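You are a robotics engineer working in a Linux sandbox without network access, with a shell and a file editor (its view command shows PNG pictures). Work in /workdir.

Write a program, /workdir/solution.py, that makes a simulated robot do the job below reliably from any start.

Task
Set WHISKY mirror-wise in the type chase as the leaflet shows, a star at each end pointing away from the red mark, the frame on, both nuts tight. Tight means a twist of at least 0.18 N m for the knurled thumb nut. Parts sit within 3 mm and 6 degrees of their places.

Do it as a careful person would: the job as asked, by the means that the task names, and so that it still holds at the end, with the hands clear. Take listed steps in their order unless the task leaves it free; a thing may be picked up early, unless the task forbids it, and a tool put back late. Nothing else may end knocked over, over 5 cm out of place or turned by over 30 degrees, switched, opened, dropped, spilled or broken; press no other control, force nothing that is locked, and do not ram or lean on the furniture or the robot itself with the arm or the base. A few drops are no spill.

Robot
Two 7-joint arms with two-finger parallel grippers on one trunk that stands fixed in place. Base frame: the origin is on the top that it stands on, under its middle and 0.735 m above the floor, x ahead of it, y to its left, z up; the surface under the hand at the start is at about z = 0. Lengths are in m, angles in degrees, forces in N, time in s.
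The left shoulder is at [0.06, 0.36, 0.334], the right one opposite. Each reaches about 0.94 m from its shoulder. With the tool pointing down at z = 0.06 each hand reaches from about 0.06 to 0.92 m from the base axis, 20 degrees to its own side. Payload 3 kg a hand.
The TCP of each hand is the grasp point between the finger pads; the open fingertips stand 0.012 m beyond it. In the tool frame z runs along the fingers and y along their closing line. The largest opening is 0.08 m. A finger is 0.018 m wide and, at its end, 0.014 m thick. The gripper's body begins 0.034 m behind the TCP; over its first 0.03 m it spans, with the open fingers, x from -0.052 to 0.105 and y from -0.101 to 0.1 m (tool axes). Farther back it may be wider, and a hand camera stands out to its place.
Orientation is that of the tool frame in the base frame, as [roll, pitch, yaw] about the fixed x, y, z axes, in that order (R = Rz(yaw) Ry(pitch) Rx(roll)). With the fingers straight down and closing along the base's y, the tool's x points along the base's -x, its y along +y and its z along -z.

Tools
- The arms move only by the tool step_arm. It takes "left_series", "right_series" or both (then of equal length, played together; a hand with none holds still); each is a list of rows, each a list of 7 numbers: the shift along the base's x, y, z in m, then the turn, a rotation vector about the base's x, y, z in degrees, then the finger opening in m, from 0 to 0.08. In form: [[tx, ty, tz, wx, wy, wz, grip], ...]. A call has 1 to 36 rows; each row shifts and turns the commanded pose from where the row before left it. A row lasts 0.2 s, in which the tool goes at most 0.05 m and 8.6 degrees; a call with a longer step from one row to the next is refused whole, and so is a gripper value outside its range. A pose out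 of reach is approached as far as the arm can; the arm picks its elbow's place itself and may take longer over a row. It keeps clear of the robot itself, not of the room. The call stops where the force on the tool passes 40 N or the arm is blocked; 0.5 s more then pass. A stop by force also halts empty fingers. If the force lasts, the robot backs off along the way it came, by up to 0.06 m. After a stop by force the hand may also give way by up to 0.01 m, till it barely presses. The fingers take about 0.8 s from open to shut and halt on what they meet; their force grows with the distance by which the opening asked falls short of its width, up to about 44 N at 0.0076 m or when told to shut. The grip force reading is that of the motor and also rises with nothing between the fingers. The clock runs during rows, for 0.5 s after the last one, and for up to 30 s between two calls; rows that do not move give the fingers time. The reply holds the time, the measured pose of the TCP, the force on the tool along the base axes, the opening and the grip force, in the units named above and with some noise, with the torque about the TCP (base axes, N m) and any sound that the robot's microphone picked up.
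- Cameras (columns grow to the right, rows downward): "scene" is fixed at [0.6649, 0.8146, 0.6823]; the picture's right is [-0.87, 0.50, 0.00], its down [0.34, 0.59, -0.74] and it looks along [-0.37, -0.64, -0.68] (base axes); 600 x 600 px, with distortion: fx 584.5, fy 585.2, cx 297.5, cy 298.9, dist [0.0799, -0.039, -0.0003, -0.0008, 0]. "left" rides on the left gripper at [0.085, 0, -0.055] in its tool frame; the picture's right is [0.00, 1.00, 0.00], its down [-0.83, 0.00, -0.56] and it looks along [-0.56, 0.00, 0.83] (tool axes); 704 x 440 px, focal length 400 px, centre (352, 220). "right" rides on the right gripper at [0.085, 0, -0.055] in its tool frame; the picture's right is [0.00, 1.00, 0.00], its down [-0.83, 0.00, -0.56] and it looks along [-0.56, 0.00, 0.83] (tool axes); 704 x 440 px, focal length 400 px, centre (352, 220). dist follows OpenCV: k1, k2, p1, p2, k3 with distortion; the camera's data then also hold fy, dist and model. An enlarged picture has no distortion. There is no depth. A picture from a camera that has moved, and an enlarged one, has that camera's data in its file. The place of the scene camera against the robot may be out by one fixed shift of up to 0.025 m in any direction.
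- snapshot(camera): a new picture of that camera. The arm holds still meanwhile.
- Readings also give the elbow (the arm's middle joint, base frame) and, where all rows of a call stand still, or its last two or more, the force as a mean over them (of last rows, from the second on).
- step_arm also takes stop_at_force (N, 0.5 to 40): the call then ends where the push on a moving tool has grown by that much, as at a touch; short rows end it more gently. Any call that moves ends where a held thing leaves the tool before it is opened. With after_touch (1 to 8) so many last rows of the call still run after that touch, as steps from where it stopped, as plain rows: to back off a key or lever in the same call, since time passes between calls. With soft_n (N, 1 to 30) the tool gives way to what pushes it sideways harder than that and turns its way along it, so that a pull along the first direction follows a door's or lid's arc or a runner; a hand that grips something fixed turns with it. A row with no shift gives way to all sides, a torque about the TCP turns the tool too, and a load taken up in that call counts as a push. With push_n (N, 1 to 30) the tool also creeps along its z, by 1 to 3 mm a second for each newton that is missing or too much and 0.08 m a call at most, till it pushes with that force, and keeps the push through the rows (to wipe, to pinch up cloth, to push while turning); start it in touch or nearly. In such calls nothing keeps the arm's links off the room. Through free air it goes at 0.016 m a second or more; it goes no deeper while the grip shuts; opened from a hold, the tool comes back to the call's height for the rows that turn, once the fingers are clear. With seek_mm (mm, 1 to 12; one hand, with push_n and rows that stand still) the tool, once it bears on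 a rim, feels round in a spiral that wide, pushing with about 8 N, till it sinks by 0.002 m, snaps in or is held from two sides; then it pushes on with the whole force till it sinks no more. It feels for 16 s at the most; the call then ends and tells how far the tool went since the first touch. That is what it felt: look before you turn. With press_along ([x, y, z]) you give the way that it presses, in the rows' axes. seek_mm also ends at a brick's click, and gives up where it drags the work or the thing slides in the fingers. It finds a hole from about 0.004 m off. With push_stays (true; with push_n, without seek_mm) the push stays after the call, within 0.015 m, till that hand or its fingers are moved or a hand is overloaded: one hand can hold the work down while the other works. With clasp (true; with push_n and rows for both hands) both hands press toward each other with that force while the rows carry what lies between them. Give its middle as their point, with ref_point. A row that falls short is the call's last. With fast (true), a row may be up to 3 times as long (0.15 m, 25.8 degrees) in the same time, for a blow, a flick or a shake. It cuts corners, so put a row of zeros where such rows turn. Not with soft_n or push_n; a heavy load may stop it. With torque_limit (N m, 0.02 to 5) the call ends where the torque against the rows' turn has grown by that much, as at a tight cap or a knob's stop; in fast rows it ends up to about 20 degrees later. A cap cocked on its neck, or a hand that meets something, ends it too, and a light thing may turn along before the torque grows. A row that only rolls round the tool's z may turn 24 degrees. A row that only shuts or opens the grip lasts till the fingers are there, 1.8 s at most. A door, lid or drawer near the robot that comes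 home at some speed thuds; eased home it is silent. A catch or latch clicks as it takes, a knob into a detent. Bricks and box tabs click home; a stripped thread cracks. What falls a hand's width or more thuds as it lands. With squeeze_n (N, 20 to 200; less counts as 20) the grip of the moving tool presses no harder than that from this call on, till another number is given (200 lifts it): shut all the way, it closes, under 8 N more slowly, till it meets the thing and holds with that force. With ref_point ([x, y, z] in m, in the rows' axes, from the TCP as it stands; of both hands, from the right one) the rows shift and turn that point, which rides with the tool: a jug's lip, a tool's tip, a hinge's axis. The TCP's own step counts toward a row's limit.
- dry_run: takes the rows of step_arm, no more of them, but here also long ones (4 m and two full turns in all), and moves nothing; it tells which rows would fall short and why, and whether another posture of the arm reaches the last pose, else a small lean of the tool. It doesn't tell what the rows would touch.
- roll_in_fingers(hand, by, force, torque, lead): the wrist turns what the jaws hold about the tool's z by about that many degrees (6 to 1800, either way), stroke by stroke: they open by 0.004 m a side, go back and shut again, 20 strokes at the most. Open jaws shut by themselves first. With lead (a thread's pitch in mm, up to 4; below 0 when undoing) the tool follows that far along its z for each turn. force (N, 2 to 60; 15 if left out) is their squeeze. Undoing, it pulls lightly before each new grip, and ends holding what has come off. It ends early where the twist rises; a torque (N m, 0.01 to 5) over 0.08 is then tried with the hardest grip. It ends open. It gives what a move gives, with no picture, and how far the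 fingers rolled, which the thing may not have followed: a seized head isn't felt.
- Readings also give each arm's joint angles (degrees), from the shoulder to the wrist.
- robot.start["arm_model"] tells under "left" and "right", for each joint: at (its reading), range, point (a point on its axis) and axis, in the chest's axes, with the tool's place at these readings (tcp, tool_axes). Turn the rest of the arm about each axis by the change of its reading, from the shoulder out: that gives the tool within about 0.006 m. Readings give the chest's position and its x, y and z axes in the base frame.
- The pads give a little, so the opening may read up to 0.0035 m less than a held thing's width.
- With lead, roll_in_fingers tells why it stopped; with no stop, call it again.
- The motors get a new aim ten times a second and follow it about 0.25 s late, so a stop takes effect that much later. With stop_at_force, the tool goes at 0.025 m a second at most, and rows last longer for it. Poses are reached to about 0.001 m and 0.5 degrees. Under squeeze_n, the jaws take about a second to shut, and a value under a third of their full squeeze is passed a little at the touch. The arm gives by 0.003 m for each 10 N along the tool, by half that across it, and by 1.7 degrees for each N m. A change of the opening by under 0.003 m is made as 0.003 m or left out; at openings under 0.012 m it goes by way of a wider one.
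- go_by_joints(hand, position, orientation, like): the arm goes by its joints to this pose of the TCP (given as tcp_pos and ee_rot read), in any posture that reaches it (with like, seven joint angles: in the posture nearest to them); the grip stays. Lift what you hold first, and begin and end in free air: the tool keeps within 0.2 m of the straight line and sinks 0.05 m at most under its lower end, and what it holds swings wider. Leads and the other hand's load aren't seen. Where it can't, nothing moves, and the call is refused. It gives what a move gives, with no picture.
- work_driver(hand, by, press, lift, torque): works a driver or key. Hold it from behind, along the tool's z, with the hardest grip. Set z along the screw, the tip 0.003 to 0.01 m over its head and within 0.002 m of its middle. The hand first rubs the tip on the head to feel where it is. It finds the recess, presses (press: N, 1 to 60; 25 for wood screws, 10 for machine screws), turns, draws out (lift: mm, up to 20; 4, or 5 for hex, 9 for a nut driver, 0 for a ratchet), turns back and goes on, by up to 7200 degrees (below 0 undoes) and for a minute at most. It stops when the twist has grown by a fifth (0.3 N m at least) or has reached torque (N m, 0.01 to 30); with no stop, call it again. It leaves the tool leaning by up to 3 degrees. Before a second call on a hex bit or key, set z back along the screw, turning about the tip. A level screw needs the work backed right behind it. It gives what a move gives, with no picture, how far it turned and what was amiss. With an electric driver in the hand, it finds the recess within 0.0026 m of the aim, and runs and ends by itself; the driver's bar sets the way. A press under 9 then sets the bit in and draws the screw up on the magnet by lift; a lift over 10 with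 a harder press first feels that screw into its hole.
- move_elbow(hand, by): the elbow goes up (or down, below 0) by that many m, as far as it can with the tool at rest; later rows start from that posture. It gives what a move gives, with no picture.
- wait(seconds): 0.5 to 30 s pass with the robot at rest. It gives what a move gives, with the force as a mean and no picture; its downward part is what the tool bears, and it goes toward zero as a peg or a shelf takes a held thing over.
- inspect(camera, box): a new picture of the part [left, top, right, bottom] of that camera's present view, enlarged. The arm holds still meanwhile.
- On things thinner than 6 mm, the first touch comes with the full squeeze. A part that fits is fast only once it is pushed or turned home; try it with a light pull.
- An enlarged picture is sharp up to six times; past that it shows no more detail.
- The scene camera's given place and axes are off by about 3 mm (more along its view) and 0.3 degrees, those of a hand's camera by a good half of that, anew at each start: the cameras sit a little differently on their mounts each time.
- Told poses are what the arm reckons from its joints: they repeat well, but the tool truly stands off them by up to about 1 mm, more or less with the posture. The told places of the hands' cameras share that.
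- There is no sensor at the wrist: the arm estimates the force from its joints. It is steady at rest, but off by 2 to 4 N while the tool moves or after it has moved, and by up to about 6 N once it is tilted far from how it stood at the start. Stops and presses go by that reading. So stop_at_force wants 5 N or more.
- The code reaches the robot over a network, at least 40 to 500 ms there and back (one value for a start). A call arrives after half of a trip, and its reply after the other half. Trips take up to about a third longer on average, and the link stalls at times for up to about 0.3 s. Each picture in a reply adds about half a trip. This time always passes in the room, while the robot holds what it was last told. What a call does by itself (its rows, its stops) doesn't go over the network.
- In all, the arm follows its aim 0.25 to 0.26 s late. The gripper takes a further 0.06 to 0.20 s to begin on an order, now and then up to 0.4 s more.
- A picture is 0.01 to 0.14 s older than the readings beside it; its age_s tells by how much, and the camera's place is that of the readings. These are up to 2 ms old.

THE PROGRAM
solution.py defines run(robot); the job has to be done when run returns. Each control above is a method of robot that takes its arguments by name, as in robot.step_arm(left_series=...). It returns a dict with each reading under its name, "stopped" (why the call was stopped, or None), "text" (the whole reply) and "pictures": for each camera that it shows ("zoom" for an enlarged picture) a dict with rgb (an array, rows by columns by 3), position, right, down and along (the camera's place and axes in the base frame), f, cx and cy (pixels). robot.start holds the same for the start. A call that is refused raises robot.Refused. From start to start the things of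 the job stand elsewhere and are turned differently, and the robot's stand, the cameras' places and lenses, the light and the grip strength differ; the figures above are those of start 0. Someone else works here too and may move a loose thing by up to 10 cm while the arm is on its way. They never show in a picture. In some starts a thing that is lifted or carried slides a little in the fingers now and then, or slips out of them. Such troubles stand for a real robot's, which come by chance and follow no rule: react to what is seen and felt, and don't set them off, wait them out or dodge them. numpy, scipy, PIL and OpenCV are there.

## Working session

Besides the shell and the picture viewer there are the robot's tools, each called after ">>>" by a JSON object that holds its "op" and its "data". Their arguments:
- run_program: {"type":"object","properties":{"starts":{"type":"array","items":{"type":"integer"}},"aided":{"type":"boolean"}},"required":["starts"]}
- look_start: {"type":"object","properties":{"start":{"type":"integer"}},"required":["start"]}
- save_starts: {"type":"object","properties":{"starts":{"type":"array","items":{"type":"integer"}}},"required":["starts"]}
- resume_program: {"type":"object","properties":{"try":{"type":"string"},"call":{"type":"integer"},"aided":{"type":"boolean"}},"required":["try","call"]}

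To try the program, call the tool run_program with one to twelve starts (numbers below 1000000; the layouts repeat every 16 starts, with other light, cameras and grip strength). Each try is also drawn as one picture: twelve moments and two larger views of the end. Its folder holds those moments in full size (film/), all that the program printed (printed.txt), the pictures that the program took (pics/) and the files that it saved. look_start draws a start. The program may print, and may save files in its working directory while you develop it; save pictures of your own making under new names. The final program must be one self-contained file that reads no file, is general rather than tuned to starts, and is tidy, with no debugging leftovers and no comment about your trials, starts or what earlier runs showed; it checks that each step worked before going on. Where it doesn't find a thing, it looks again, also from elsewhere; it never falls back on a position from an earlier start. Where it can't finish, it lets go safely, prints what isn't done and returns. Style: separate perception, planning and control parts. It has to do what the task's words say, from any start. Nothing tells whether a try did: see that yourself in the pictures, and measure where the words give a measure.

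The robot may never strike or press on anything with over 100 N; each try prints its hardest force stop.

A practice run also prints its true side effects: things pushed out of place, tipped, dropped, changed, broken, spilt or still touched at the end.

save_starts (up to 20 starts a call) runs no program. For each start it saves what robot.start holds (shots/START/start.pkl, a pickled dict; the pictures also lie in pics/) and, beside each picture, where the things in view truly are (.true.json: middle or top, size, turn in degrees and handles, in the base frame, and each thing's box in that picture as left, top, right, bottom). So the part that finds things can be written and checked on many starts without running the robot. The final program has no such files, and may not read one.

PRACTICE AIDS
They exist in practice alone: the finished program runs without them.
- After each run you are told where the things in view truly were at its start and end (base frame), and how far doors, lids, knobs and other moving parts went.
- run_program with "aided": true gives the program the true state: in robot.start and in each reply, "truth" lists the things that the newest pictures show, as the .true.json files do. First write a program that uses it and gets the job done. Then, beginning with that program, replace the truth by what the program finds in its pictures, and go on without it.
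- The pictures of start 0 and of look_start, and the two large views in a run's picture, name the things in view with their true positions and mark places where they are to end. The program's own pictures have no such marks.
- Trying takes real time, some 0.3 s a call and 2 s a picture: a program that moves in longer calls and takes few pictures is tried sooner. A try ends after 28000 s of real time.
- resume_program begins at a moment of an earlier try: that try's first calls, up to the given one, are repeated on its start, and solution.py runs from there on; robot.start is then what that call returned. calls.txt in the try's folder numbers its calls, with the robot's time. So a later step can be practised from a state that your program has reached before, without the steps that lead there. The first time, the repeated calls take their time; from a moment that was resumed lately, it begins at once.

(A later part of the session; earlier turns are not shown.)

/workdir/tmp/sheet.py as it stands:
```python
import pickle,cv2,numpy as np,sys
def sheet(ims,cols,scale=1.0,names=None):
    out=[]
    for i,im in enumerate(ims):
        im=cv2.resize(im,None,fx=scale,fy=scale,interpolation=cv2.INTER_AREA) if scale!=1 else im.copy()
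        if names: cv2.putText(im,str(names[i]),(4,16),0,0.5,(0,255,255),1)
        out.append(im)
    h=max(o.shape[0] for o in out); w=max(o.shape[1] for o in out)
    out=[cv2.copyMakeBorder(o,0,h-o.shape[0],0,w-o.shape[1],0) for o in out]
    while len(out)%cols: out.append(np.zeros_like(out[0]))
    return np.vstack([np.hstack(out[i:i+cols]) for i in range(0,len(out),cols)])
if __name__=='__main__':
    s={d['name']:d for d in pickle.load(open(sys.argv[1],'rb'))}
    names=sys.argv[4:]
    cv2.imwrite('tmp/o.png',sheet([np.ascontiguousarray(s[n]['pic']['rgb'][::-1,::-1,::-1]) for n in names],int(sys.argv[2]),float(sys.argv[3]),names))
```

```bash
cd /workdir; cat src/c_planning.py
```

```text
# ======================================================================================
# Planning
# ======================================================================================

CAMERA_DOWN = 34.0       # the pitch at which a hand's camera looks straight down
CAMERA = pose_of(85, 0, -55, pitch=-CAMERA_DOWN) @ pose_of(yaw=90)    # in the tool's axes
HOVER = 100.0            # height of the TCP for close looks and for travel
FRAME_GRIP_X = 22.0      # the frame is held off its middle, to keep one end of its window in view
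STROKE = 80.0            # a nut is turned by this much at a time, so the fingers miss the stars
NUT_GRIP = 15.8          # height of the TCP over the underside of a nut
FINGER_WIDTH, FINGER_TIP = 18.0, 12.0
MOST_GRASPS = 24         # so many grasps on one part are put to the robot

# How far a hand may tip. That brings its forearm low, and the right one lies across the top.
STEEPEST = {"left": 75, "right": 48}

# A way to hold a part: the tool's pose in the part's axes before the fingers shut and after,
# their opening before and after, and how awkward it is.
Grip = namedtuple("Grip", "aim hold opening width cost")

# A grip by one hand on a part at a pose, and whether the part can then go straight to its place.
Grasp = namedtuple("Grasp", "side pose grip direct")

# A way to leave a load on the top: how poor it is, and the tool's pitch and height.
Release = namedtuple("Release", "cost pitch height")


def tool_pose(position, heading, pitch=0.0):
    """The tool pointing down; heading is the way its camera looks, and pitch lifts the camera."""
    return pose_of(*position, yaw=heading) @ pose_of(pitch=180 + pitch)


def heading_of(tool):
    return np.degrees(np.arctan2(-tool[0, 1], tool[1, 1]))


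def pitch_of(tool):
    return np.degrees(np.arctan2(tool[2, 0], -tool[2, 2]))


def camera_over(x, y, z, heading, pitch=CAMERA_DOWN):
    """The tool's pose that puts its camera at a place."""
    return tool_pose((x, y, z), heading, pitch) @ pose_of(*-CAMERA[:3, 3])


class Kinematics:
    """One arm's joints, from the robot's own model. It plans with the elbow upright."""

    def __init__(self, model, chest, tool):
        self.home, self.limits = np.array(model["at"], float), np.array(model["range"], float)
        self.points = transform(chest, 1000 * np.array(model["point"]))
        self.axes = np.array(model["axis"]) @ chest[:3, :3].T
        self.axes /= np.linalg.norm(self.axes, axis=1, keepdims=True)
        self.tool, self.shoulder = tool, self.points[1]
        self.roll_sense = -np.sign(self.axes[6] @ tool[:3, 2])
        self.limits[3, 0] = max(self.limits[3, 0], 32.0)    # short of the stretched arm

    def forward(self, joints):
        """The tool's pose, and a point and the direction of each joint's axis."""
        turns = Rotation.from_rotvec(self.axes * (joints - self.home)[:, None], degrees=True)
        motion, points, axes = np.eye(4), [], []
        for point, axis, turn in zip(self.points, self.axes, turns.as_matrix()):
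            points.append(motion[:3, :3] @ point + motion[:3, 3])
            axes.append(motion[:3, :3] @ axis)
            link = np.eye(4)
            link[:3, :3], link[:3, 3] = turn, point - turn @ point
            motion = motion @ link
        return motion @ self.tool, np.array(points), np.array(axes)

    def polar(self, tool):
        """Bearing and distance of a pose from the shoulder, seen from above."""
        x, y = tool[:2, 3] - self.shoulder[:2]
        return np.degrees(np.arctan2(y, x)), np.hypot(x, y)

    def posture(self, goal):
        """Joint angles for a pose, or None."""
        swing = wrap(self.polar(goal)[0] - self.polar(self.tool)[0])
        joints = self.home.copy()
        joints[0] += np.sign(self.axes[0, 2]) * swing
        joints[6] += self.roll_sense * wrap(heading_of(goal) - heading_of(self.tool) - swing)
        for _ in range(25):
            tool, points, axes = self.forward(joints)
            miss = np.r_[difference(tool, goal), -joints[2]]
            if np.abs(miss).max() < 0.2:
                middle = self.limits[6].mean()
                joints[6] = middle + wrap(joints[6] - middle)
                return joints
            levers = np.radians(np.cross(axes, tool[:3, 3] - points))
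            slopes = np.vstack([levers.T, axes.T, np.eye(7)[2]])
            change = np.linalg.solve(slopes.T @ slopes + 1e-3 * np.eye(7), slopes.T @ miss)
            joints += change * min(1.0, 25 / np.abs(change).max())
        return None

    def roll_room(self, goal):
        """How far the wrist's last joint stays from its stops at a pose."""
        joints, (low, high) = self.posture(goal), self.limits[6]
        return -1.0 if joints is None else min(joints[6] - low, high - joints[6])

    def room(self, goal):
        """How far the joints stay from their limits at a pose; below 0 it is out of reach."""
        joints = self.posture(goal)
        if joints is None:
            return -1.0
        room = np.minimum(joints - self.limits[:, 0], self.limits[:, 1] - joints)
        room[3] *= 5     # the elbow may fold nearly all the way
        room[6] -= 8     # the wrist must not come near its stop
        return float(room.min())


def surface_points(box, spacing):
    spans = [np.linspace(low, high, int(np.ceil((high - low) / spacing)) + 1)
             for low, high in zip(box.low, box.high)]
    points = np.stack(np.meshgrid(*spans), axis=-1).reshape(-1, 3)
    return transform(box.pose, points[np.any((points == box.low) | (points == box.high), axis=1)])


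@lru_cache(maxsize=None)
def hand_points(opening):
    """Points on the fingers, the gripper, its camera and the wrist, in the tool's axes."""
    tool = np.eye(4)
    body = [block(tool, 44, 202, -34, -103), block(tool, 30, 34, -45, -82, x=-37),
            block(tool, 90, 32, -49, -85, x=67), block(tool, 100, 100, -108, -250)]
    return np.vstack([surface_points(box, 5) for box in finger_boxes(tool, opening)]
                     + [surface_points(box, 15) for box in body])


def gap_between(points, boxes):
    """The least distance from some points to some boxes."""
    middle = points.mean(axis=0)
    radius, gap = np.linalg.norm(points - middle, axis=1).max(), 100.0

    def distances(box, points):
        local = transform(inverse(box.pose), points)
        return np.linalg.norm(np.maximum(np.maximum(box.low - local, local - box.high), 0), axis=-1)

    for box in boxes:
        if distances(box, middle) < radius + gap:
            gap = min(gap, distances(box, points).min())
    return gap


class Scene:
    """What is known of the things on the top."""

    def __init__(self, shoulders):
        self.chase = self.leaflet = self.rest = None
        self.loose = []      # parts that are yet to be fitted
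        self.tried = []      # places where a fallen part has been put down before
        self.standing = [shoulder[:2] for shoulder in shoulders]    # places known to be on the top
        self.pillars = [(np.zeros(2), 70.0, 0.0)]    # the robot's own body: axis, radius, lower end
        for shoulder in shoulders:
            self.pillars += [(shoulder[:2], 100.0, 0.0), (shoulder[:2], 135.0, 235.0)]

    def parts(self, but=()):
        parts = [self.chase, self.leaflet, self.rest, *self.loose]
        parts += members_of(self.chase) if self.chase else []
        return [part for part in parts if part and part not in but]

    def boxes(self, but=()):
        return all_boxes(self.parts(but))

    def strangers(self, parts):
        """Those of some parts that stand where nothing was known to be."""
        return [part for part in parts if gap_between(part.pose[None, :3, 3], self.boxes()) > 8]

    def clearance(self, tool, opening, but=(), held=None):
        """How near the hand, with what it holds, comes to the top and to the things on it."""
        points = transform(tool, hand_points(round(opening)))
        if held:
            load = boxes_of(Part(held.kind, tool @ held.pose))
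            points = np.vstack([points, *(surface_points(box, 8) for box in load)])
        return min(points[:, 2].min() + 5, gap_between(points, self.boxes(but)))

    def body_gap(self, tool):
        """How near the hand comes to the robot's own body."""
        x, y, z = transform(tool, hand_points(80)).T
        return min(np.maximum(np.hypot(x - axis[0], y - axis[1]) - radius, low - z).min()
                   for axis, radius, low in self.pillars)


def slot_of(index):
    """The pose of a type in the chase's axes, with the line packed against the right end."""
    taken = sum(TYPE_WIDTH[kind] for kind in LINE[:index])
    x = POCKET[0] / 2 - taken - TYPE_WIDTH[LINE[index]] / 2
    return pose_of(x, 0, POCKET_FLOOR)


def plan_members():
    """All that goes into the chase, in the leaflet's order."""
    return [*(Part(kind, slot_of(index)) for index, kind in enumerate(LINE)),
            Part("frame", pose_of(0.3, 0, FRAME_SEAT)),
            *(Part("nut", pose_of(side * STUD_X, 0, NUT_SEAT)) for side in (1, -1))]


def swing_between(arm, start, goal, roll, lead):
    """Poses on an arc round the shoulder, with the wrist turning the way that its stop allows.

    With a lead of 1 the wrist turns first, with -1 last, and with 0 all the way along.
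    """
    (bearing, radius), (end_bearing, end_radius) = arm.polar(start), arm.polar(goal)
    swing = wrap(end_bearing - bearing)
    expected = swing + arm.roll_sense * (arm.posture(goal)[6] - roll)
    turn = expected + wrap(heading_of(goal) - heading_of(start) - expected)
    first = np.array([bearing, radius, start[2, 3], heading_of(start), pitch_of(start)])
    change = np.array([swing, end_radius - radius, goal[2, 3] - start[2, 3], turn,
                       pitch_of(goal) - pitch_of(start)])
    poses = []
    for share in np.linspace(0, 1, 13)[1:-1]:
        shares = share + lead * min(share, 1 - share) * np.array([-1, -1, -1, 1, 1])
        bearing, radius, z, heading, pitch = first + shares * change
        spot = transform(pose_of(*arm.shoulder[:2], z, yaw=bearing), (radius, 0, 0))
        poses.append(tool_pose(spot, heading, pitch))
    return [start, *poses, goal]


def backed_out(scene, tool, distance):
    """A pose that is near the robot's body, moved out toward the chase."""
    if scene.chase is None or scene.body_gap(tool) > 40:
        return tool
    way = (scene.chase.pose - tool)[:2, 3]
    return pose_of(*distance * way / np.linalg.norm(way)) @ tool


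def plan_routes(arm, scene, start, roll, goal, opening, held=None):
    """Ways from one pose to another that miss the things on the top; each is a list of legs.

    In the last ones a tipped hand is first set upright.
    """
    allowed = min(12.0, *(scene.clearance(end, opening, held=held) - 1 for end in (start, goal)))
    cramped = min(scene.body_gap(start), scene.body_gap(goal)) <= 40
    starts = [start] + [tool_pose(start[:3, 3], heading_of(start))] * int(abs(pitch_of(start)) > 10)
    for begin, distance, lead in product(starts, (0, 70, 140) if cramped else (0,), (0, 1, -1)):
        for height in (HOVER - 5, 160, 240, 330):
            first, last = (at_height(end, max(end[2, 3], height)) for end in (begin, goal))
            ends = [backed_out(scene, end, distance) for end in (first, last)]
            if arm.posture(ends[1]) is None:
                continue
            arc = [first, *swing_between(arm, *ends, roll, lead), last]
            if all(arm.room(pose) > -0.5 for pose in arc[3:-2:2]) and all(
                    scene.clearance(pose, opening, held=held) >= allowed for pose in arc):
                yield [[start, first], arc, [last, goal]]
                break


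@lru_cache(maxsize=None)
def grips_for(kind):
    """The ways to hold an upright part.

    As the fingers shut, they turn a type that is taken askew, and draw in a frame that is taken
    from one side.
    """
    if kind == "frame":
        tools = [pose_of(yaw=yaw) @ tool_pose((-FRAME_GRIP_X, 0, 14), 0) for yaw in (0, 180)]
        return [Grip(pose_of(y=y) @ tool, tool, FRAME[1] + 16 + 2 * abs(y), FRAME[1], abs(y))
                for tool, y in product(tools, (0, 10, -10))]
    grips = []
    for pitch, play in product((0, 15, -15, 30, -30, 45, -45), (18, 8)):
        cost = abs(pitch) + 18 - play
        if kind == "nut":
            width, z = 2 * NUT_RADIUS, NUT_GRIP + abs(pitch) / 15
            tools = [tool_pose((0, 0, z), heading, pitch) for heading in (0, 180)]
            grips += [Grip(tool, tool, width + play, width, cost) for tool in tools]
            continue
        for heading, skew in product((0, 180, 90, 270), (0, 22, -22)):
            sizes = (BODY_DEPTH, TYPE_WIDTH[kind])
            width, length = sizes[::-1] if heading % 180 else sizes
            # The fingers must not stand out on the side where the type's neighbour will be.
            reach = FINGER_WIDTH / 2 + FINGER_TIP * np.sin(np.radians(abs(pitch))) + 2.5
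            x = min(0.0, length / 2 - reach) if abs(pitch) < 20 and not heading % 180 else 0.0
            tool = tool_pose((x, 0, 32), heading, pitch)
            span = width * np.cos(np.radians(skew)) + length * np.sin(np.radians(abs(skew)))
            grips.append(Grip(pose_of(yaw=skew) @ tool, tool, span + play, width,
                              cost + 2 * abs(skew) + 5 * bool(heading % 180)))
    return grips


def handles_of(part):
    """Where a part can be pinched as it lies.

    Each handle is a pose in the part's axes that closes along y, the width there, and how far
    over it the TCP may be.
    """
    if part.kind == "frame":
        rail, lean = (FRAME[1] - WINDOW[1]) / 2, np.degrees(np.arctan2(*part.pose[2, 1:3]))
        spots, side = (0, 30, -30, 65, -65), (FRAME[1] - rail) / 2
        if abs(lean) > 30:    # its upper rail is then pinched from corner to corner
            return [(pose_of(x, np.sign(lean) * side, FRAME[2] / 2, roll=-lean),
                     np.hypot(rail, FRAME[2]), 7) for x in spots]
        return [(pose_of(x, y, FRAME[2] / 2), rail if y else FRAME[1], 11.5)
                for x, y in product(spots, (0, side, -side)) if y or abs(lean) < 12]
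    if part.kind == "nut":
        uphill = np.degrees(np.arctan2(part.pose[2, 1], part.pose[2, 0]))
        turns = range(0, 180, 10) if abs(part.pose[2, 2]) > 0.95 else (0,)
        return [(pose_of(z=NUT_HEIGHT / 2, roll=90), NUT_HEIGHT, 20)] + [
            (pose_of(z=NUT_HEIGHT - 4, yaw=uphill + turn), 2 * NUT_RADIUS, 12) for turn in turns]
    width, handles = TYPE_WIDTH[part.kind], []
    for z, depth in ((31, BODY_DEPTH), (22, BODY_DEPTH), (6, FOOT_DEPTH), (0, FOOT_DEPTH)):
        handles += [(pose_of(z=z), depth, 8 + width / 2),
                    (pose_of(z=z, yaw=90), width, 8 + depth / 2)]
    aside = np.cross(part.pose[2, :3], UP)    # level and across the type
    return handles + [(pose_of(*shift * aside[:2], GLYPH_TOP / 2, roll=90), GLYPH_TOP, 12)
                      for shift in (0, 6, -6)]


@lru_cache(maxsize=None)
def hand_depth(pitch, roll=0, opening=50):
    """How far a tipped hand reaches below its TCP."""
    tool = tool_pose((0, 0, 0), 0, pitch) @ pose_of(roll=roll)
    return -transform(tool, hand_points(opening))[:, 2].min()


def makeshift_grips(part):
    """Ways to hold a part only to move it. It squares itself to the fingers as they shut."""
    tips, plays = list(product((0, -12, -25, 25, 46), [0])), (16, 7)
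    if part.kind == "frame":
        tips, plays = list(product([0], (0, 5, -5, 10, -10))), (6,)
    own = boxes_of(Part(part.kind, np.eye(4))) if part.kind in GLYPHS else []
    grips = []
    for (handle, width, most), turn, (pitch, roll) in product(handles_of(part), (0, 180), tips):
        place = part.pose @ handle @ pose_of(yaw=turn)
        tool = tool_pose(place[:3, 3], heading_of(place), pitch) @ pose_of(roll=roll)
        squaring = np.cross(place[:3, 1], tool[:3, 1])
        slope = np.linalg.norm(squaring)
        least = max(0, hand_depth(pitch, roll, round(width + 8)) + 1 - place[2, 3])
        if slope > 0.72 or least > most:
            continue
        squared = stepped(place, np.r_[0, 0, 0, np.degrees(squaring)]) @ inverse(place) @ part.pose
        for rise in np.linspace(least, most, 2 + int((most - least) / 6)):
            aim, hold = (inverse(pose) @ raised(tool, rise) for pose in (part.pose, squared))
            if gap_between(transform(hold, hand_points(round(width + 2))), own) > 0.2:
                off_middle = np.linalg.norm(hold[:3, 3] - middle_of(part.kind))
                cost = 16 + abs(pitch) / 3 + abs(roll) + 60 * slope + 2 * rise + off_middle / 2
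                grips += [Grip(aim, hold, width + play + 0.5 * width * slope, width, cost - play)
                          for play in plays]
    return grips


def reach_at(arm, tool):
    """The joints' room at a pose and at the hovering height over it."""
    room = arm.room(tool)
    return min(room, arm.room(at_height(tool, HOVER))) if room > 0 else room


def spares_leaflet(scene, tool):
    """Whether the forearm, which comes low when the hand tips, stays well before the leaflet."""
    wrist = transform(inverse(scene.leaflet.pose) @ tool, (0, 0, -210))
    return abs(pitch_of(tool)) < 32 or wrist[1] < -200


def room_to_fit(arm, kind, goal, grip):
    """The joints' room while a part that is held in some way is fitted at a pose."""
    if abs(grip[1, 1]) < 0.9 or abs(pitch_of(grip)) > (1 if kind == "nut" else 20):
        return -1.0
    turns = (-STROKE / 2, STROKE / 2) if kind == "nut" else (0,)
    return min(reach_at(arm, goal @ pose_of(yaw=turn) @ grip) for turn in turns)


def plan_nut_grip(arms, pose):
    """The hand that best turns a nut on its stud, and its tool's pose."""
    grips = [tool_pose((0, 0, NUT_GRIP), heading) for heading in (0, 180)]
    side, grip = max(product(arms, grips),
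                     key=lambda way: min(40, room_to_fit(arms[way[0]], "nut", pose, way[1])))
    return side, pose @ grip


def finger_overhang(kind, grip):
    """How far the fingers stand out from a type on the side where its neighbour will be."""
    reach = FINGER_WIDTH / 2 + FINGER_TIP * abs(grip[0, 2])
    return grip[0, 3] + reach - TYPE_WIDTH[kind] / 2


def is_well_held(kind, grip):
    """Whether a part can be fitted as it sits in the fingers."""
    if kind in GLYPHS:
        return abs(pitch_of(grip)) < 25 and finger_overhang(kind, grip) < 1 and 26 < grip[2, 3] < 43
    if kind == "nut":
        return abs(pitch_of(grip)) < 12 and abs(grip[0, 3]) < 6 and 10 < grip[2, 3] < 22
    return abs(pitch_of(grip)) < 15 and grip[2, 3] > 11


def plan_release(held, steepest):
    """How to leave a load on the top: upright if may be, or else on its side."""
    pitches = np.r_[np.arange(-39, steepest + 1, 3), round(pitch_of(inverse(held.pose)))]
    pitches = np.clip(pitches, -min(50, steepest), steepest)
    up = np.column_stack([np.sin(np.radians(pitches)), 0 * pitches, -np.cos(np.radians(pitches))])
    under = -(up @ np.vstack([corners_of(box) for box in boxes_of(held)]).T).min(axis=1)
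    drop = np.maximum(0, np.array([hand_depth(pitch) for pitch in pitches]) + 1.5 - under)
    tilt = np.degrees(np.arccos(np.clip(up @ held.pose[:3, 2], -1, 1)))
    rights_itself = tilt < {"nut": 50, "frame": 180}.get(held.kind, 17)
    per_degree = {"nut": 1 / 3, "frame": 3}.get(held.kind, 1)
    costs = np.where(rights_itself, per_degree * tilt, 80 + 40 * (abs(tilt - 90) > 12))
    costs = costs + np.abs(pitches) / 10 + 2 * drop + 100 * (drop > 15)
    return Release(*min(zip(costs, pitches, under + drop)))


def plan_grasps(arms, scene, part, place, easy=False):
    """The ways to take a part, or only the easy ones, best first.

    The best ones bring it straight to its place or, if it has fallen, let it be stood up.
    """
    ways = [] if part.fallen else [(grip, twins_of(part), place) for grip in grips_for(part.kind)]
    if part.fallen or part.kind == "frame" and not easy:
        ways += [(grip, [part.pose], None) for grip in makeshift_grips(part)]
    least_room, least_body_gap = (12, 10) if easy else (4, -60)
    ranked = []
    for (grip, poses, goal), side in product(ways, arms):
        cost, end_room = grip.cost, -1.0
        if part.fallen:
            cost += 3 * plan_release(Part(part.kind, inverse(grip.hold)), STEEPEST[side]).cost
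        if easy and cost > (100 if part.fallen else 1):
            continue
        if goal is not None:
            end_room = room_to_fit(arms[side], part.kind, scene.chase.pose @ goal, grip.hold)
        for pose in poses:
            tool = pose @ grip.aim
            room = reach_at(arms[side], tool)
            if room < least_room or part.fallen and not spares_leaflet(scene, tool):
                continue
            gap = min(scene.clearance(at_height(tool, z), grip.opening, but=[part])
                      for z in np.linspace(tool[2, 3], HOVER, 3))
            body_gap = min(scene.body_gap(tool), scene.body_gap(at_height(tool, HOVER)))
            if gap < 1.5 or body_gap < least_body_gap:
                continue
            worth = min(room, 30) / 2 + 3 * min(gap, 12) - cost
            worth += (30 if part.fallen else 8) * (side == "left")
            worth += min(body_gap, 20) + (4 * body_gap - 100) * (body_gap < 0)
            worth += (end_room > 15) * (100 + min(end_room, 30) / 2)
            ranked.append((worth, Grasp(side, pose, grip, end_room > 15)))
    return [grasp for _, grasp in sorted(ranked, key=lambda pair: -pair[0])[:MOST_GRASPS]]


def plan_pick(arms, scene, kind, place):
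    """Parts to take, each with a grasp, best first.

    Any fallen part comes first, then the parts of a kind, and at last their neighbours, which
    may be in the way.
    """
    def ways(part, place=None):
        return list(product([part], plan_grasps(arms, scene, part, place)))

    yield from chain(*(ways(part) for part in scene.loose if part.fallen))
    parts = [part for part in scene.loose if part.kind == kind]
    parts.sort(key=lambda part: -part.score)
    parts = sorted(parts[:2 if kind in ("star", "nut") else 1],
                   key=lambda part: apart(part.pose, scene.chase.pose @ place))
    plans = [ways(part, place) for part in parts if not part.fallen]
    yield from chain(*sorted(filter(None, plans), key=lambda plan: not plan[0][1].direct))
    for part in parts:
        for other in sorted(scene.loose, key=lambda other: apart(other.pose, part.pose)):
            if (other not in parts and other.kind in (*GLYPHS, "nut")
                    and apart(other.pose, part.pose) < 120):
                yield from ways(other)


def plan_looks(arm, chase):
    """Three poses over one spot of the chase, with the wrist turned differently."""
    bearing, turns = arm.polar(chase)[0], (-70, 0, 70)
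    spot = max((transform(chase, (x, 0, HOVER)) for x in (0, 40, 80)),
               key=lambda spot: min(30, arm.room(tool_pose(spot, bearing))))
    looks = [[tool_pose(spot, yaw_of(chase) + across + turn) for turn in turns]
             for across in (90, -90)]
    return max(looks, key=lambda tools: min(map(arm.roll_room, tools)))


def free_spots(arms, scene):
    """Places on the top that are well clear of everything, the handiest first."""
    middle = pose_of(*np.mean([arm.shoulder for arm in arms.values()], axis=0))
    ranked = []
    for x, y in product(range(-320, 321, 40), range(-280, 1, 40)):
        spot = scene.chase.pose @ pose_of(x, y)
        gap = gap_between(spot[None, :3, 3], scene.boxes())
        if gap >= 30 and on_top(scene, spot):
            tried = any(apart(spot, other) < 60 for other in scene.tried)
            way = apart(spot, scene.chase.pose) + apart(spot, middle) / 2
            ranked.append(((tried, gap < 50, way), spot))
    return [spot for _, spot in sorted(ranked, key=lambda pair: pair[0])]


def plan_set_downs(arms, scene, side, held, place):
    """Poses of the tool that leave a load on the top; at first those that suit the next step."""
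    def tools(steepest):
        _, pitch, height = plan_release(held, steepest)
        offset = transform(tool_pose((0, 0, 0), 0, pitch) @ held.pose, middle_of(held.kind))
        for spot, turn in product(free_spots(arms, scene), (0, 180, 45, 225, -45, 135, 90, 270)):
            over = pose_of(*spot[:2, 3], yaw=arms[side].polar(spot)[0] + turn)
            tool = over @ tool_pose((*-offset[:2], height), 0, pitch)
            if (spares_leaflet(scene, tool) and reach_at(arms[side], tool) >= 20
                    and scene.body_gap(at_height(tool, HOVER)) >= 20
                    and scene.clearance(raised(tool, 5), 50, held=held) >= 7):
                yield tool

    def suits(tool):
        part = Part(held.kind, tool @ held.pose, fallen=True)
        if tilt_of(part.pose) > 60:
            return bool(plan_grasps(arms, scene, part, None, easy=True))
        grasps = plan_grasps(arms, scene, standing(held, tool), place, easy=True)
        return any(grasp.direct or place is None for grasp in grasps[:1])

    yield from islice(filter(suits, islice(tools(STEEPEST[side]), 150)), 8)
    yield from islice(tools(STEEPEST[side]), 0, 60, 3)
    yield from islice(tools(15), 0, 60, 3)


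def standing(held, tool):
    """An upright load as it stands on the top when it is let go."""
    pose = tool @ held.pose
    return Part(held.kind, pose_of(*pose[:2, 3], yaw=yaw_of(pose)))


def on_top(scene, spot):
    """Whether a spot lies among the places where things were seen to stand."""
    corners = cv2.convexHull(np.array(scene.standing, np.float32))
    return cv2.pointPolygonTest(corners, tuple(map(float, spot[:2, 3])), True) > 0
```

```bash
cd /workdir; cat src/d_control.py; cat src/dev.py; cat tmp/fin.py
```

```text
# ======================================================================================
# Control
# ======================================================================================

MOST_ROWS = 36
STILL = np.zeros(6)
LIGHT_SQUEEZE, FULL_SQUEEZE = 25.0, 200.0


class Setback(Exception):
    """A step did not work, but may be tried again."""


class NoWay(Setback):
    """A hand cannot get to a pose, but is in free air."""


class Dropped(Setback):
    """The held part has left the fingers."""


class Stuck(Exception):
    """The job cannot be finished."""


def steps_along(poses, shift, turn):
    """Eased steps along a line of poses, none longer than shift and turn."""
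    moves = [difference(a, b) for a, b in zip(poses, poses[1:])]
    costs = [max(np.linalg.norm(move[:3]) / shift, np.linalg.norm(move[3:]) / turn, 1e-6)
             for move in moves]
    marks = np.r_[0, np.cumsum(costs)]
    if marks[-1] < 0.02:
        return []
    count = int(np.ceil(marks[-1] + 0.7))
    speeds = np.minimum(1, np.minimum(np.arange(count) + 0.7, np.arange(count)[::-1] + 0.6))
    path = [poses[0]]
    for mark in np.cumsum(speeds) / speeds.sum() * marks[-1]:
        leg = min(np.searchsorted(marks, mark), len(moves)) - 1
        path.append(stepped(poses[leg], moves[leg] * (mark - marks[leg]) / costs[leg]))
    return [difference(a, b) for a, b in zip(path, path[1:])]


def roll_steps(angle, pace, sink):
    count = max(1, int(np.ceil(abs(angle) / pace)))
    return [np.array([0, 0, -sink, 0, 0, angle]) / count] * count


class Hand:
    """One arm with its gripper and camera. Both hands share the newest readings."""

    def __init__(self, robot, side, readings):
        self.robot, self.side, self.readings = robot, side, readings
        chest = np.eye(4)
        chest[:3, :3] = np.transpose(readings["chest axes"])
        chest[:3, 3] = 1000 * np.array(readings["chest position"])
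        self.arm = Kinematics(readings["arm_model"][side], chest, self.pose)
        picture = readings["pictures"][side]
        self.size, self.focal = np.array(picture["rgb"].shape[1::-1]), picture["f"]
        self.opening = 80.0
        self.mount, self.calibrated = np.eye(4), False
        self.held, self.held_width = None, 0.0    # the held part has its pose in the tool's axes

    def read(self, name):
        return self.readings[f"{self.side}_{name}"]

    @property
    def pose(self):
        return pose_of(*1000 * np.array(self.read("tcp_pos")), *self.read("ee_rot"))

    @property
    def width(self):
        return 1000 * self.read("width")

    def rows(self, steps, openings=None):
        openings = openings or [self.opening] * len(steps)
        return [[*map(float, step[:3] / 1000), *map(float, step[3:]), opening / 1000]
                for step, opening in zip(steps, openings)]

    def send(self, steps, openings=None, **options):
        """Play steps; the answer is why they were stopped, or None."""
        rows, stopped = self.rows(steps, openings), None
        while rows and not stopped:
            reply = self.robot.step_arm(**{f"{self.side}_series": rows[:MOST_ROWS]}, **options)
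            self.readings.update(reply)
            rows, stopped = rows[MOST_ROWS:], reply["stopped"]
            if self.held and self.width < self.held_width - 4:
                kind, self.held = self.held.kind, None
                raise Dropped(f"the {kind} slipped out of the fingers")
        return stopped

    def can_follow(self, poses):
        """Ask the robot whether the arm can go through some poses."""
        steps = [difference(a, b) for a, b in zip([self.pose, *poses], poses)]
        reply = self.robot.dry_run(**{f"{self.side}_series": self.rows(steps)})
        return not reply.get(f"{self.side} hand would fall short")

    def follow(self, legs):
        """Travel through free air, coming to rest at the end of each leg."""
        steps = []
        for leg in legs:
            part = steps_along(leg, 35.0, 7.5)
            steps += part + [STILL] * bool(part)
        stopped = self.send(steps + [STILL])
        miss = difference(self.pose, legs[-1][-1])
        if stopped:
            raise Setback(f"the {self.side} hand was stopped on its way")
        if np.linalg.norm(miss[:3]) > 8 or np.linalg.norm(miss[3:]) > 4:
            raise NoWay(f"the {self.side} hand fell short of where it was to go")

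    def elbow_aside(self):
        """Whether the elbow has swung well out of the upright plane through shoulder and hand."""
        plane = pose_of(*self.arm.shoulder, yaw=self.arm.polar(self.pose)[0])
        return abs(transform(inverse(plane), 1000 * np.array(self.read("elbow")))[1]) > 90

    def raise_elbow(self):
        if self.elbow_aside():
            with suppress(self.robot.Refused):
                self.readings.update(self.robot.move_elbow(hand=self.side, by=0.3))

    def go_by(self, legs):
        """Follow a route. An elbow that the robot has swung aside is raised as soon as may be."""
        self.raise_elbow()
        poses = [pose for leg in legs for pose in leg[1:]]
        if self.elbow_aside():
            while poses and self.elbow_aside():
                piece, poses = poses[:4], poses[4:]
                self.follow([[self.pose, *piece]])
                self.raise_elbow()
            legs = [[self.pose, *poses]]
        if poses:
            self.follow(legs)
            self.raise_elbow()

    def feel_to(self, goal, pace=4.0, force=8.0):
        """Go straight and slowly to a pose; the answer is whether something stopped the hand."""
        steps = steps_along([self.pose, goal], pace, 2.0)
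        return bool(steps) and bool(self.send(steps + [STILL], stop_at_force=force))

    def settle(self, goal, shift=0.25, turn=0.3, rounds=4):
        """Work off the error that friction in the joints leaves.

        The error that may stay is shift along the closing line and turn about the vertical;
        every other way it is twice as much.
        """
        limits = np.array([2 * shift, shift, 2 * shift, 2 * turn, 2 * turn, turn])
        level = pose_of(yaw=heading_of(goal))[:3, :3]
        for _ in range(rounds):
            miss = difference(self.pose, goal)
            if np.all(np.abs(miss.reshape(2, 3) @ level).ravel() <= limits):
                break
            step = miss - np.clip(miss / 2, -0.35, 0.35)
            if self.send([step / 4] * 4 + [STILL], stop_at_force=8.0):
                break

    def lift(self, z=HOVER):
        if self.pose[2, 3] < z - 2:
            self.send(steps_along([self.pose, at_height(self.pose, z)], 15.0, 5.0) + [STILL])

    def open(self, opening):
        self.held, self.opening = None, float(min(opening, 80.0))
        self.send([STILL])

    def shut(self):
        self.opening = 0.0
        self.send([STILL, STILL], squeeze_n=FULL_SQUEEZE)

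    def seek(self, reach):
        """Feel round in a small spiral till the load sinks into place."""
        self.send([STILL] * 3, push_n=6.0, seek_mm=reach)

    def twist(self, angle, pace, torque, sink=0.0):
        """Turn clockwise about the vertical; the answer is whether the twist stopped the hand."""
        return bool(self.send(roll_steps(-angle, pace, sink) + [STILL], torque_limit=torque))

    def regrip(self, heading, opening, rise=0.0):
        """Open the fingers, turn the wrist back to a heading, and shut them again lightly."""
        steps = roll_steps(wrap(heading - heading_of(self.pose)), 8.0 if rise else 21.0, -rise)
        self.opening = 0.0
        self.send([STILL, *steps, STILL, STILL], [opening] * (len(steps) + 2) + [0.0],
                  squeeze_n=LIGHT_SQUEEZE)

    def tighten(self, angle, torque):
        """Turn with the hardest grip and end open; the answer is whether the torque was reached."""
        reply = self.robot.roll_in_fingers(hand=self.side, by=angle, force=60, torque=torque,
                                           lead=NUT_PITCH)
        self.readings.update(reply)
        self.opening = self.width
        return "torque asked" in (reply["stopped"] or "")

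    def load(self):
        """The held part in the base frame."""
        return Part(self.held.kind, self.pose @ self.held.pose)

    def view_of(self, picture):
        return View(picture, self.mount, finger_boxes(self.pose, self.width + 1), self.calibrated)

    def enlarged(self, low, high):
        box = [int(round(value)) for value in (*low, *high)]
        return self.robot.inspect(camera=self.side, box=box)["pictures"]["zoom"]

    def look(self):
        return self.view_of(self.robot.snapshot(camera=self.side)["pictures"][self.side])

    def look_sharply(self):
        """The whole view at twice the size, joined from its four quarters."""
        half = self.size // 2
        tiles = [[self.enlarged(half * (column, row), half * (column + 1, row + 1))
                  for column in (0, 1)] for row in (0, 1)]
        rgb = np.vstack([np.hstack([tile["rgb"] for tile in row]) for row in tiles])
        return self.view_of(dict(tiles[0][0], rgb=rgb))
# ---------------- development hooks (not part of the final program)
import pickle, sys, traceback, time
np.set_printoptions(precision=2, suppress=True, linewidth=200)
LOG = dict(views=[], fits=[], states={}); DEV = dict(truth=[], job=None)

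import builtins
_LINES = []
def _log(*a): _LINES.append(' '.join(map(str, a)))
def print(*a):
    _log('PRINT', *a); builtins.print(*a)
def _who(n=2):
    f = sys._getframe(n); names = []
    while f and len(names) < 3:
        if not f.f_code.co_name.startswith(('_', '<')): names.append(f.f_code.co_name)
        f = f.f_back
    return '<'.join(names)
def _tname(t):
    n = t['name']
    if 'star' in n and 'type' in n: return 'star'
    if 'letter' in n: return n.split()[2].upper()
    for k in ('rest', 'chase', 'frame', 'nut', 'leaflet'):
        if k in n: return k
def _tpose(t):
    k = _tname(t); p = pose_of(t['centre'][0]*1e3, t['centre'][1]*1e3, t['foot_top_z'][0]*1e3, yaw=t['yaw'])
    return p @ pose_of(y={'chase': -11, 'leaflet': -96.5}.get(k, 0))
def _six(d): return np.r_[d[:3, 3], Rotation.from_matrix(d[:3, :3]).as_euler('xyz', degrees=True)]
def _vs_truth(kind, pose):
    c = [t for t in DEV['truth'] if _tname(t) == kind]
    if not c: return ''
    t = min(c, key=lambda t: apart(_tpose(t), pose)); d = _six(inverse(_tpose(t)) @ pose)
    n = 360/PERIOD.get(kind, 360); d[5] = wrap(n*d[5])/n
    return f"truth {d[0]:.1f} {d[1]:.1f} {d[2]:.1f} yaw {d[5]:.1f} tilt {t['tilt']}"
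def _flat(p): return p and (p.kind, None if p.pose is None else p.pose.copy(), p.score, [_flat(m) for m in p.members], p.fallen)
def _part(f): return f and Part(f[0], f[1], f[2], tuple(map(_part, f[3])), *f[4:])
def _state(j):
    s = j.scene
    return dict(working=j.hand.side, chase=_flat(s.chase), leaflet=_flat(s.leaflet), rest=_flat(s.rest), loose=[_flat(p) for p in s.loose], standing=list(s.standing),
        hands={k: dict(mount=h.mount, calibrated=h.calibrated, opening=h.opening, held=_flat(h.held), held_width=h.held_width) for k, h in j.hands.items()})
def resumed(robot):
    import base64
    opts = [pickle.loads(base64.b64decode(r)) for r in RESUMES]; now = dict(robot.start)
    if len(opts) > 1:
        at = lambda T: np.array([t['centre'] for t in T if _tname(t) == 'leaflet'][0]); here = at(robot.snapshot(camera='scene')['truth'])
        opts.sort(key=lambda o: np.linalg.norm(at(o[1]['truth']) - here))
    st, start = opts[0]; LOG['start'] = dict(start)
    start['pictures'] = {k: dict(f=f, rgb=np.zeros((440, 704, 3))) for k, f in start['pictures'].items()}
    robot.start = start; j = Job(robot); s = j.scene; j.hand = j.hands[st['working']]
    j.hands['left'].readings.update(now); j.hands['left'].readings.update(robot.wait(seconds=0.5))
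    s.chase, s.leaflet, s.rest, s.loose, s.standing = _part(st['chase']), _part(st['leaflet']), _part(st['rest']), [_part(p) for p in st['loose']], st['standing']
    for k, h in j.hands.items(): vars(h).update(st['hands'][k], held=_part(st['hands'][k]['held']))
    return j
class _Robot:
    def __init__(s, r): s.r = r; s.start = r.start; s.Refused = r.Refused; s.n = 0
    def __getattr__(s, name):
        def call(**kw):
            if DEV['job']: LOG['states'][s.n] = _state(DEV['job'])
            try: rep = getattr(s.r, name)(**kw)
            finally: s.n += 1
            if name == 'dry_run' and any('fall short' in k and v for k, v in rep.items()): _log(f'#{s.n} DRY', len(list(kw.values())[0]), rep['text'][:420].replace('\n', ' | '))
            if rep.get('truth') is not None: DEV['truth'] = rep['truth']
            if rep.get('pictures'): DEV['pic'] = list(rep['pictures'].values())[0]
            return rep
        return call
_send = Hand.send
def _dev_send(self, steps, openings=None, **o):
    r = '!'
    try:
        r = _send(self, steps, openings, **o); return r
    finally:
        p = self.pose; rel = ''
        ch = DEV['job'].scene.chase if DEV['job'] else None
        if ch is not None and self.held is not None: rel = f"load@chase {_six(inverse(ch.pose) @ self.load().pose)}"
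        if r == '!' and 'truth' in self.robot.start:
            t0 = self.robot.r.wait(seconds=1.0); self.robot.n += 1
            rep = self.robot.snapshot(camera='scene'); _log('DROPTRUTH', [(_tname(t), np.round(np.array(t['centre'])*1e3).astype(int).tolist(), t['tilt']) for t in rep['truth'] if t['tilt'] > 3 or np.hypot(t['centre'][0]*1e3-p[0,3], t['centre'][1]*1e3-p[1,3]) < 120])
        _log(f"#{self.robot.n} {self.readings['clock']:.0f}s {self.side[0]} {_who()} n{len(steps)} {p[:3,3]} h{heading_of(p):.1f} p{pitch_of(p):.1f} F{self.read('force')} Tz{self.read('torque')[2]} w{self.width:.1f} q{np.round(self.read('joint angles')).astype(int).tolist()} {rel} {r or ''}")
Hand.send = _dev_send
_look = Hand.view_of
def _dev_look(self, picture):
    v = _look(self, picture); v.id = len(LOG['views']); pic = dict(picture)
    pic['png'] = cv2.imencode('.png', np.ascontiguousarray(pic.pop('rgb')), [cv2.IMWRITE_PNG_COMPRESSION, 1])[1].tobytes()
    LOG['views'].append(dict(pic=pic, who=_who(), side=self.side, tool=self.pose, width=self.width, mount=self.mount, truth=DEV['truth'], call=self.robot.n,
        held=self.held and (self.held.kind, self.held.pose.copy()), hidden=[tuple(b) for b in v.hidden_by]))
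    _log(f"#{self.robot.n} view {v.id} {_who()} f{v.focal:.0f}")
    return v
Hand.view_of = _dev_look
_fit = fit_edges
def fit_edges(views, part, spread, boxes=(), **kw):
    r = _fit(views, part, spread, boxes, **kw); who = _who()
    if not who.startswith(('find_', 'is_up', 'fit_fallen')) or 'find_frame' in who:
        LOG['fits'].append(dict(views=[v.id for v in views], kind=part.kind, pose=part.pose.copy(), spread=spread, boxes=[tuple(b) for b in boxes], kw=kw, who=who, out=r.pose, support=r.support,
            members=[(m.kind, m.pose) for m in getattr(part, 'members', ())]))
        _log(f"   fit{len(LOG['fits'])-1} {part.kind} {who} move {_six(inverse(part.pose) @ r.pose)} support {r.support} {_vs_truth(part.kind, r.pose)}")
    return r
_calibrate = calibrate
def calibrate(*a):
    r = _calibrate(*a); _log('   mount', r and _six(r[0])); return r
_survey = Job.survey
def _dev_survey(self, *a, **k):
    try: return _survey(self, *a, **k)
    finally:
        s = self.scene
        for p in [s.chase, s.leaflet, *s.loose]:
            if p: _log(f"   seen {p.kind}{' FALLEN' * p.fallen} {p.score:.2f} {_six(p.pose)} {_vs_truth(p.kind, p.pose)}")
Job.survey = _dev_survey
_init = Job.__init__
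def _dev_init(self, robot): _init(self, robot); DEV['job'] = self
Job.__init__ = _dev_init
_run = run
def run(robot):
    DEV['truth'] = robot.start.get('truth') or []; t = time.time()
    if 'RESUMES' not in globals(): LOG['start'] = dict(robot.start, pictures={k: p['f'] for k, p in robot.start['pictures'].items()})
    try: globals().get('experiment', _run)(_Robot(robot))
    except Exception: print(traceback.format_exc())
    if DEV['job']:
        LOG['states']['end'] = _state(DEV['job'])
        for p in DEV['job'].scene.chase.members if DEV['job'].scene.chase else (): _log('fitted', p.kind, p.pose is not None and _six(p.pose))
    _log('real time', round(time.time()-t), 'cpu', round(time.process_time()))
    open('log.txt', 'w').write('\n'.join(_LINES)+'\n')
    pickle.dump(LOG, open('log.pkl', 'wb'))

def _nutyaw(hand):
    ts=[t for t in DEV['truth'] if _tname(t)=='nut']
    return ts and min(ts,key=lambda t:np.hypot(t['centre'][0]*1e3-hand.pose[0,3],t['centre'][1]*1e3-hand.pose[1,3]))['yaw']
import sys,glob,os,json
sys.path.insert(0,'/workdir/tmp')
from lg import *
ims=[];names=[]; M=plan_members()
for l in open(f'/workdir/tmp/end{sys.argv[1]}.txt'):
    a,b=l.split('|'); s,x,y,yaw=map(int,a.split()); ch=pose_of(x,y,yaw=yaw)@pose_of(y=-11); e=[]
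    for m,t in zip(M,b.split(',')):
        x,y,w=map(int,t.split()); d=inverse(ch@m.pose@pose_of(x=-0.65*(m.kind in GLYPHS)))@pose_of(x,y,yaw=w); n=360/PERIOD.get(m.kind,360)
        e.append((np.hypot(*d[:2,3]),0 if m.kind=='nut' else abs(wrap(n*yaw_of(d))/n)))
    print(s,'worst offset %.1f mm, worst turn %.0f deg'%tuple(np.max(e,0)))
    r=f'/workdir/runs/{sys.argv[1]}_start{s}'; J=glob.glob(r+'/pics/*_scene.json')+glob.glob(f'/workdir/shots/{s}/pics/*scene.json')+glob.glob(f'/workdir/shots/{s}/*scene.json')
    if not J: continue
    c=json.load(open(J[0])); im=cv2.imread(sorted(glob.glob(r+'/film/*.png'))[-1]); k=400/600
    g=grid_on(ch@pose_of(z=36),175,60,0.5)[::-1]-1000*np.array(c['position']); loc=g@np.array([c['right'],c['down'],c['along']]).T
    u=loc[...,:2]/loc[...,2:]; r2=(u**2).sum(-1,keepdims=True); dd=c.get('dist',[0,0]); u=u*(1+dd[0]*r2+dd[1]*r2**2)
    ims.append(cv2.remap(im,((u*c['f']+(c["cx"],c["cy"]))*k+(120,0)).astype(np.float32),None,cv2.INTER_CUBIC)); names.append(str(s))
if ims: cv2.imwrite('/workdir/tmp/o.png',sheet(ims,2,1.0,names))
print(len(ims))
```

```bash
cd /workdir; cat tmp/lg.py; grep -n "seen frame\|view .* survey\|PRINT" runs/049_start82/log.txt | head -60; ls tmp/t*.py | tail -20
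```

```text
import sys,pickle,glob; sys.path.insert(0,'/workdir/tmp')
import sol
from sol import *
from sheet import sheet
np.set_printoptions(precision=2,suppress=True,linewidth=200)
def load(run):
    f=sorted(glob.glob(f'/workdir/runs/{run}*/log.pkl'))[0]; return pickle.load(open(f,'rb'))
def rgb(v): return cv2.imdecode(np.frombuffer(v['pic']['png'],np.uint8),1)
def view(L,i,mount=None):
    v=L['views'][i]; p=dict(v['pic'],rgb=rgb(v)); o=View(p,v['mount'] if mount is None else mount,[Box(*b) for b in v['hidden']]); o.rgb=p['rgb']; o.id=i; return o
def six(d): return np.r_[d[:3,3],Rotation.from_matrix(d[:3,:3]).as_euler('xyz',degrees=True)]
def part_of(f,key='pose'):
    p=Part(f['kind'],f[key])
    if f.get('members'): p.members=[Part(*m) for m in f['members']]
    return p
def refit(L,k,**kw):
    f=L['fits'][k]; V=[view(L,i) for i in f['views']]
    return V,fit_edges(V,part_of(f),kw.pop('spread',f['spread']),[Box(*b) for b in f['boxes']],**{**f['kw'],**kw})
def overlay(v,fit,scale=1):
    im=cv2.resize(np.ascontiguousarray(v.rgb[...,::-1]),None,fx=scale,fy=scale,interpolation=cv2.INTER_CUBIC)
    for vv,local,t,n,w in fit.matches:
        if vv is not v: continue
        for u,ww in zip(v.project(transform(fit.pose,local))[0],w):
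            cv2.circle(im,tuple(np.rint(((u+.5)*scale-.5)*16).astype(int)),20,(0,255,0) if ww>0.4 else (0,0,255),-1,cv2.LINE_AA,4)
    return np.ascontiguousarray(im[::-1,::-1])
def tname(t):
    n=t['name']
    if 'star' in n and 'type' in n: return 'star'
    if 'letter' in n: return n.split()[2].upper()
    for k in('rest','chase','frame','nut','leaflet'):
        if k in n: return k
def tpose(t):
    k=tname(t); p=pose_of(t['centre'][0]*1e3,t['centre'][1]*1e3,t['foot_top_z'][0]*1e3,yaw=t['yaw'])
    return p@pose_of(y={'chase':-11,'leaflet':-96.5}.get(k,0))
if __name__=='__main__':
    L=load(sys.argv[1]); ims=[]; names=[]
    for a in sys.argv[4:]:
        if a[0]=='v': ims.append(np.ascontiguousarray(rgb(L['views'][int(a[1:])])[::-1,::-1,::-1]))
        else:
            V,f=refit(L,int(a)); ims.append(overlay(V[0],f)); print(a,six(inverse(L['fits'][int(a)]['pose'])@f.pose),f.support)
        names.append(a)
    cv2.imwrite('/workdir/tmp/o.png',sheet(ims,int(sys.argv[2]),float(sys.argv[3]),names))
17:   seen frame FALLEN 0.35 [402.86 230.32  57.37  63.92  -0.88  47.96] truth -5.9 -1.4 35.4 yaw -0.0 tilt 53
37:PRINT Setback: the fingers did not get the frame.
56:   seen frame FALLEN 0.54 [403.33 221.96  36.26  61.12  -0.32  46.  ] truth -0.2 0.3 14.3 yaw 0.0 tilt 53
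209:   seen frame FALLEN 0.85 [241.78  74.41   7.52  -0.36   3.29 170.35] truth 0.9 -0.4 7.5 yaw 0.4 tilt 3
346:   seen frame 0.79 [190.54  32.47  -0.    -0.     0.   111.91] truth 1.1 1.2 -0.0 yaw -0.1 tilt 0
672:PRINT []
tmp/t24.py
tmp/t25.py
tmp/t26.py
tmp/t27.py
tmp/t2b.py
tmp/t3.py
tmp/t30.py
tmp/t31.py
tmp/t32.py
tmp/t33.py
tmp/t34.py
tmp/t35.py
tmp/t36.py
tmp/t37.py
tmp/t4.py
tmp/t5.py
tmp/t6.py
tmp/t7.py
tmp/t8.py
tmp/t9.py
```

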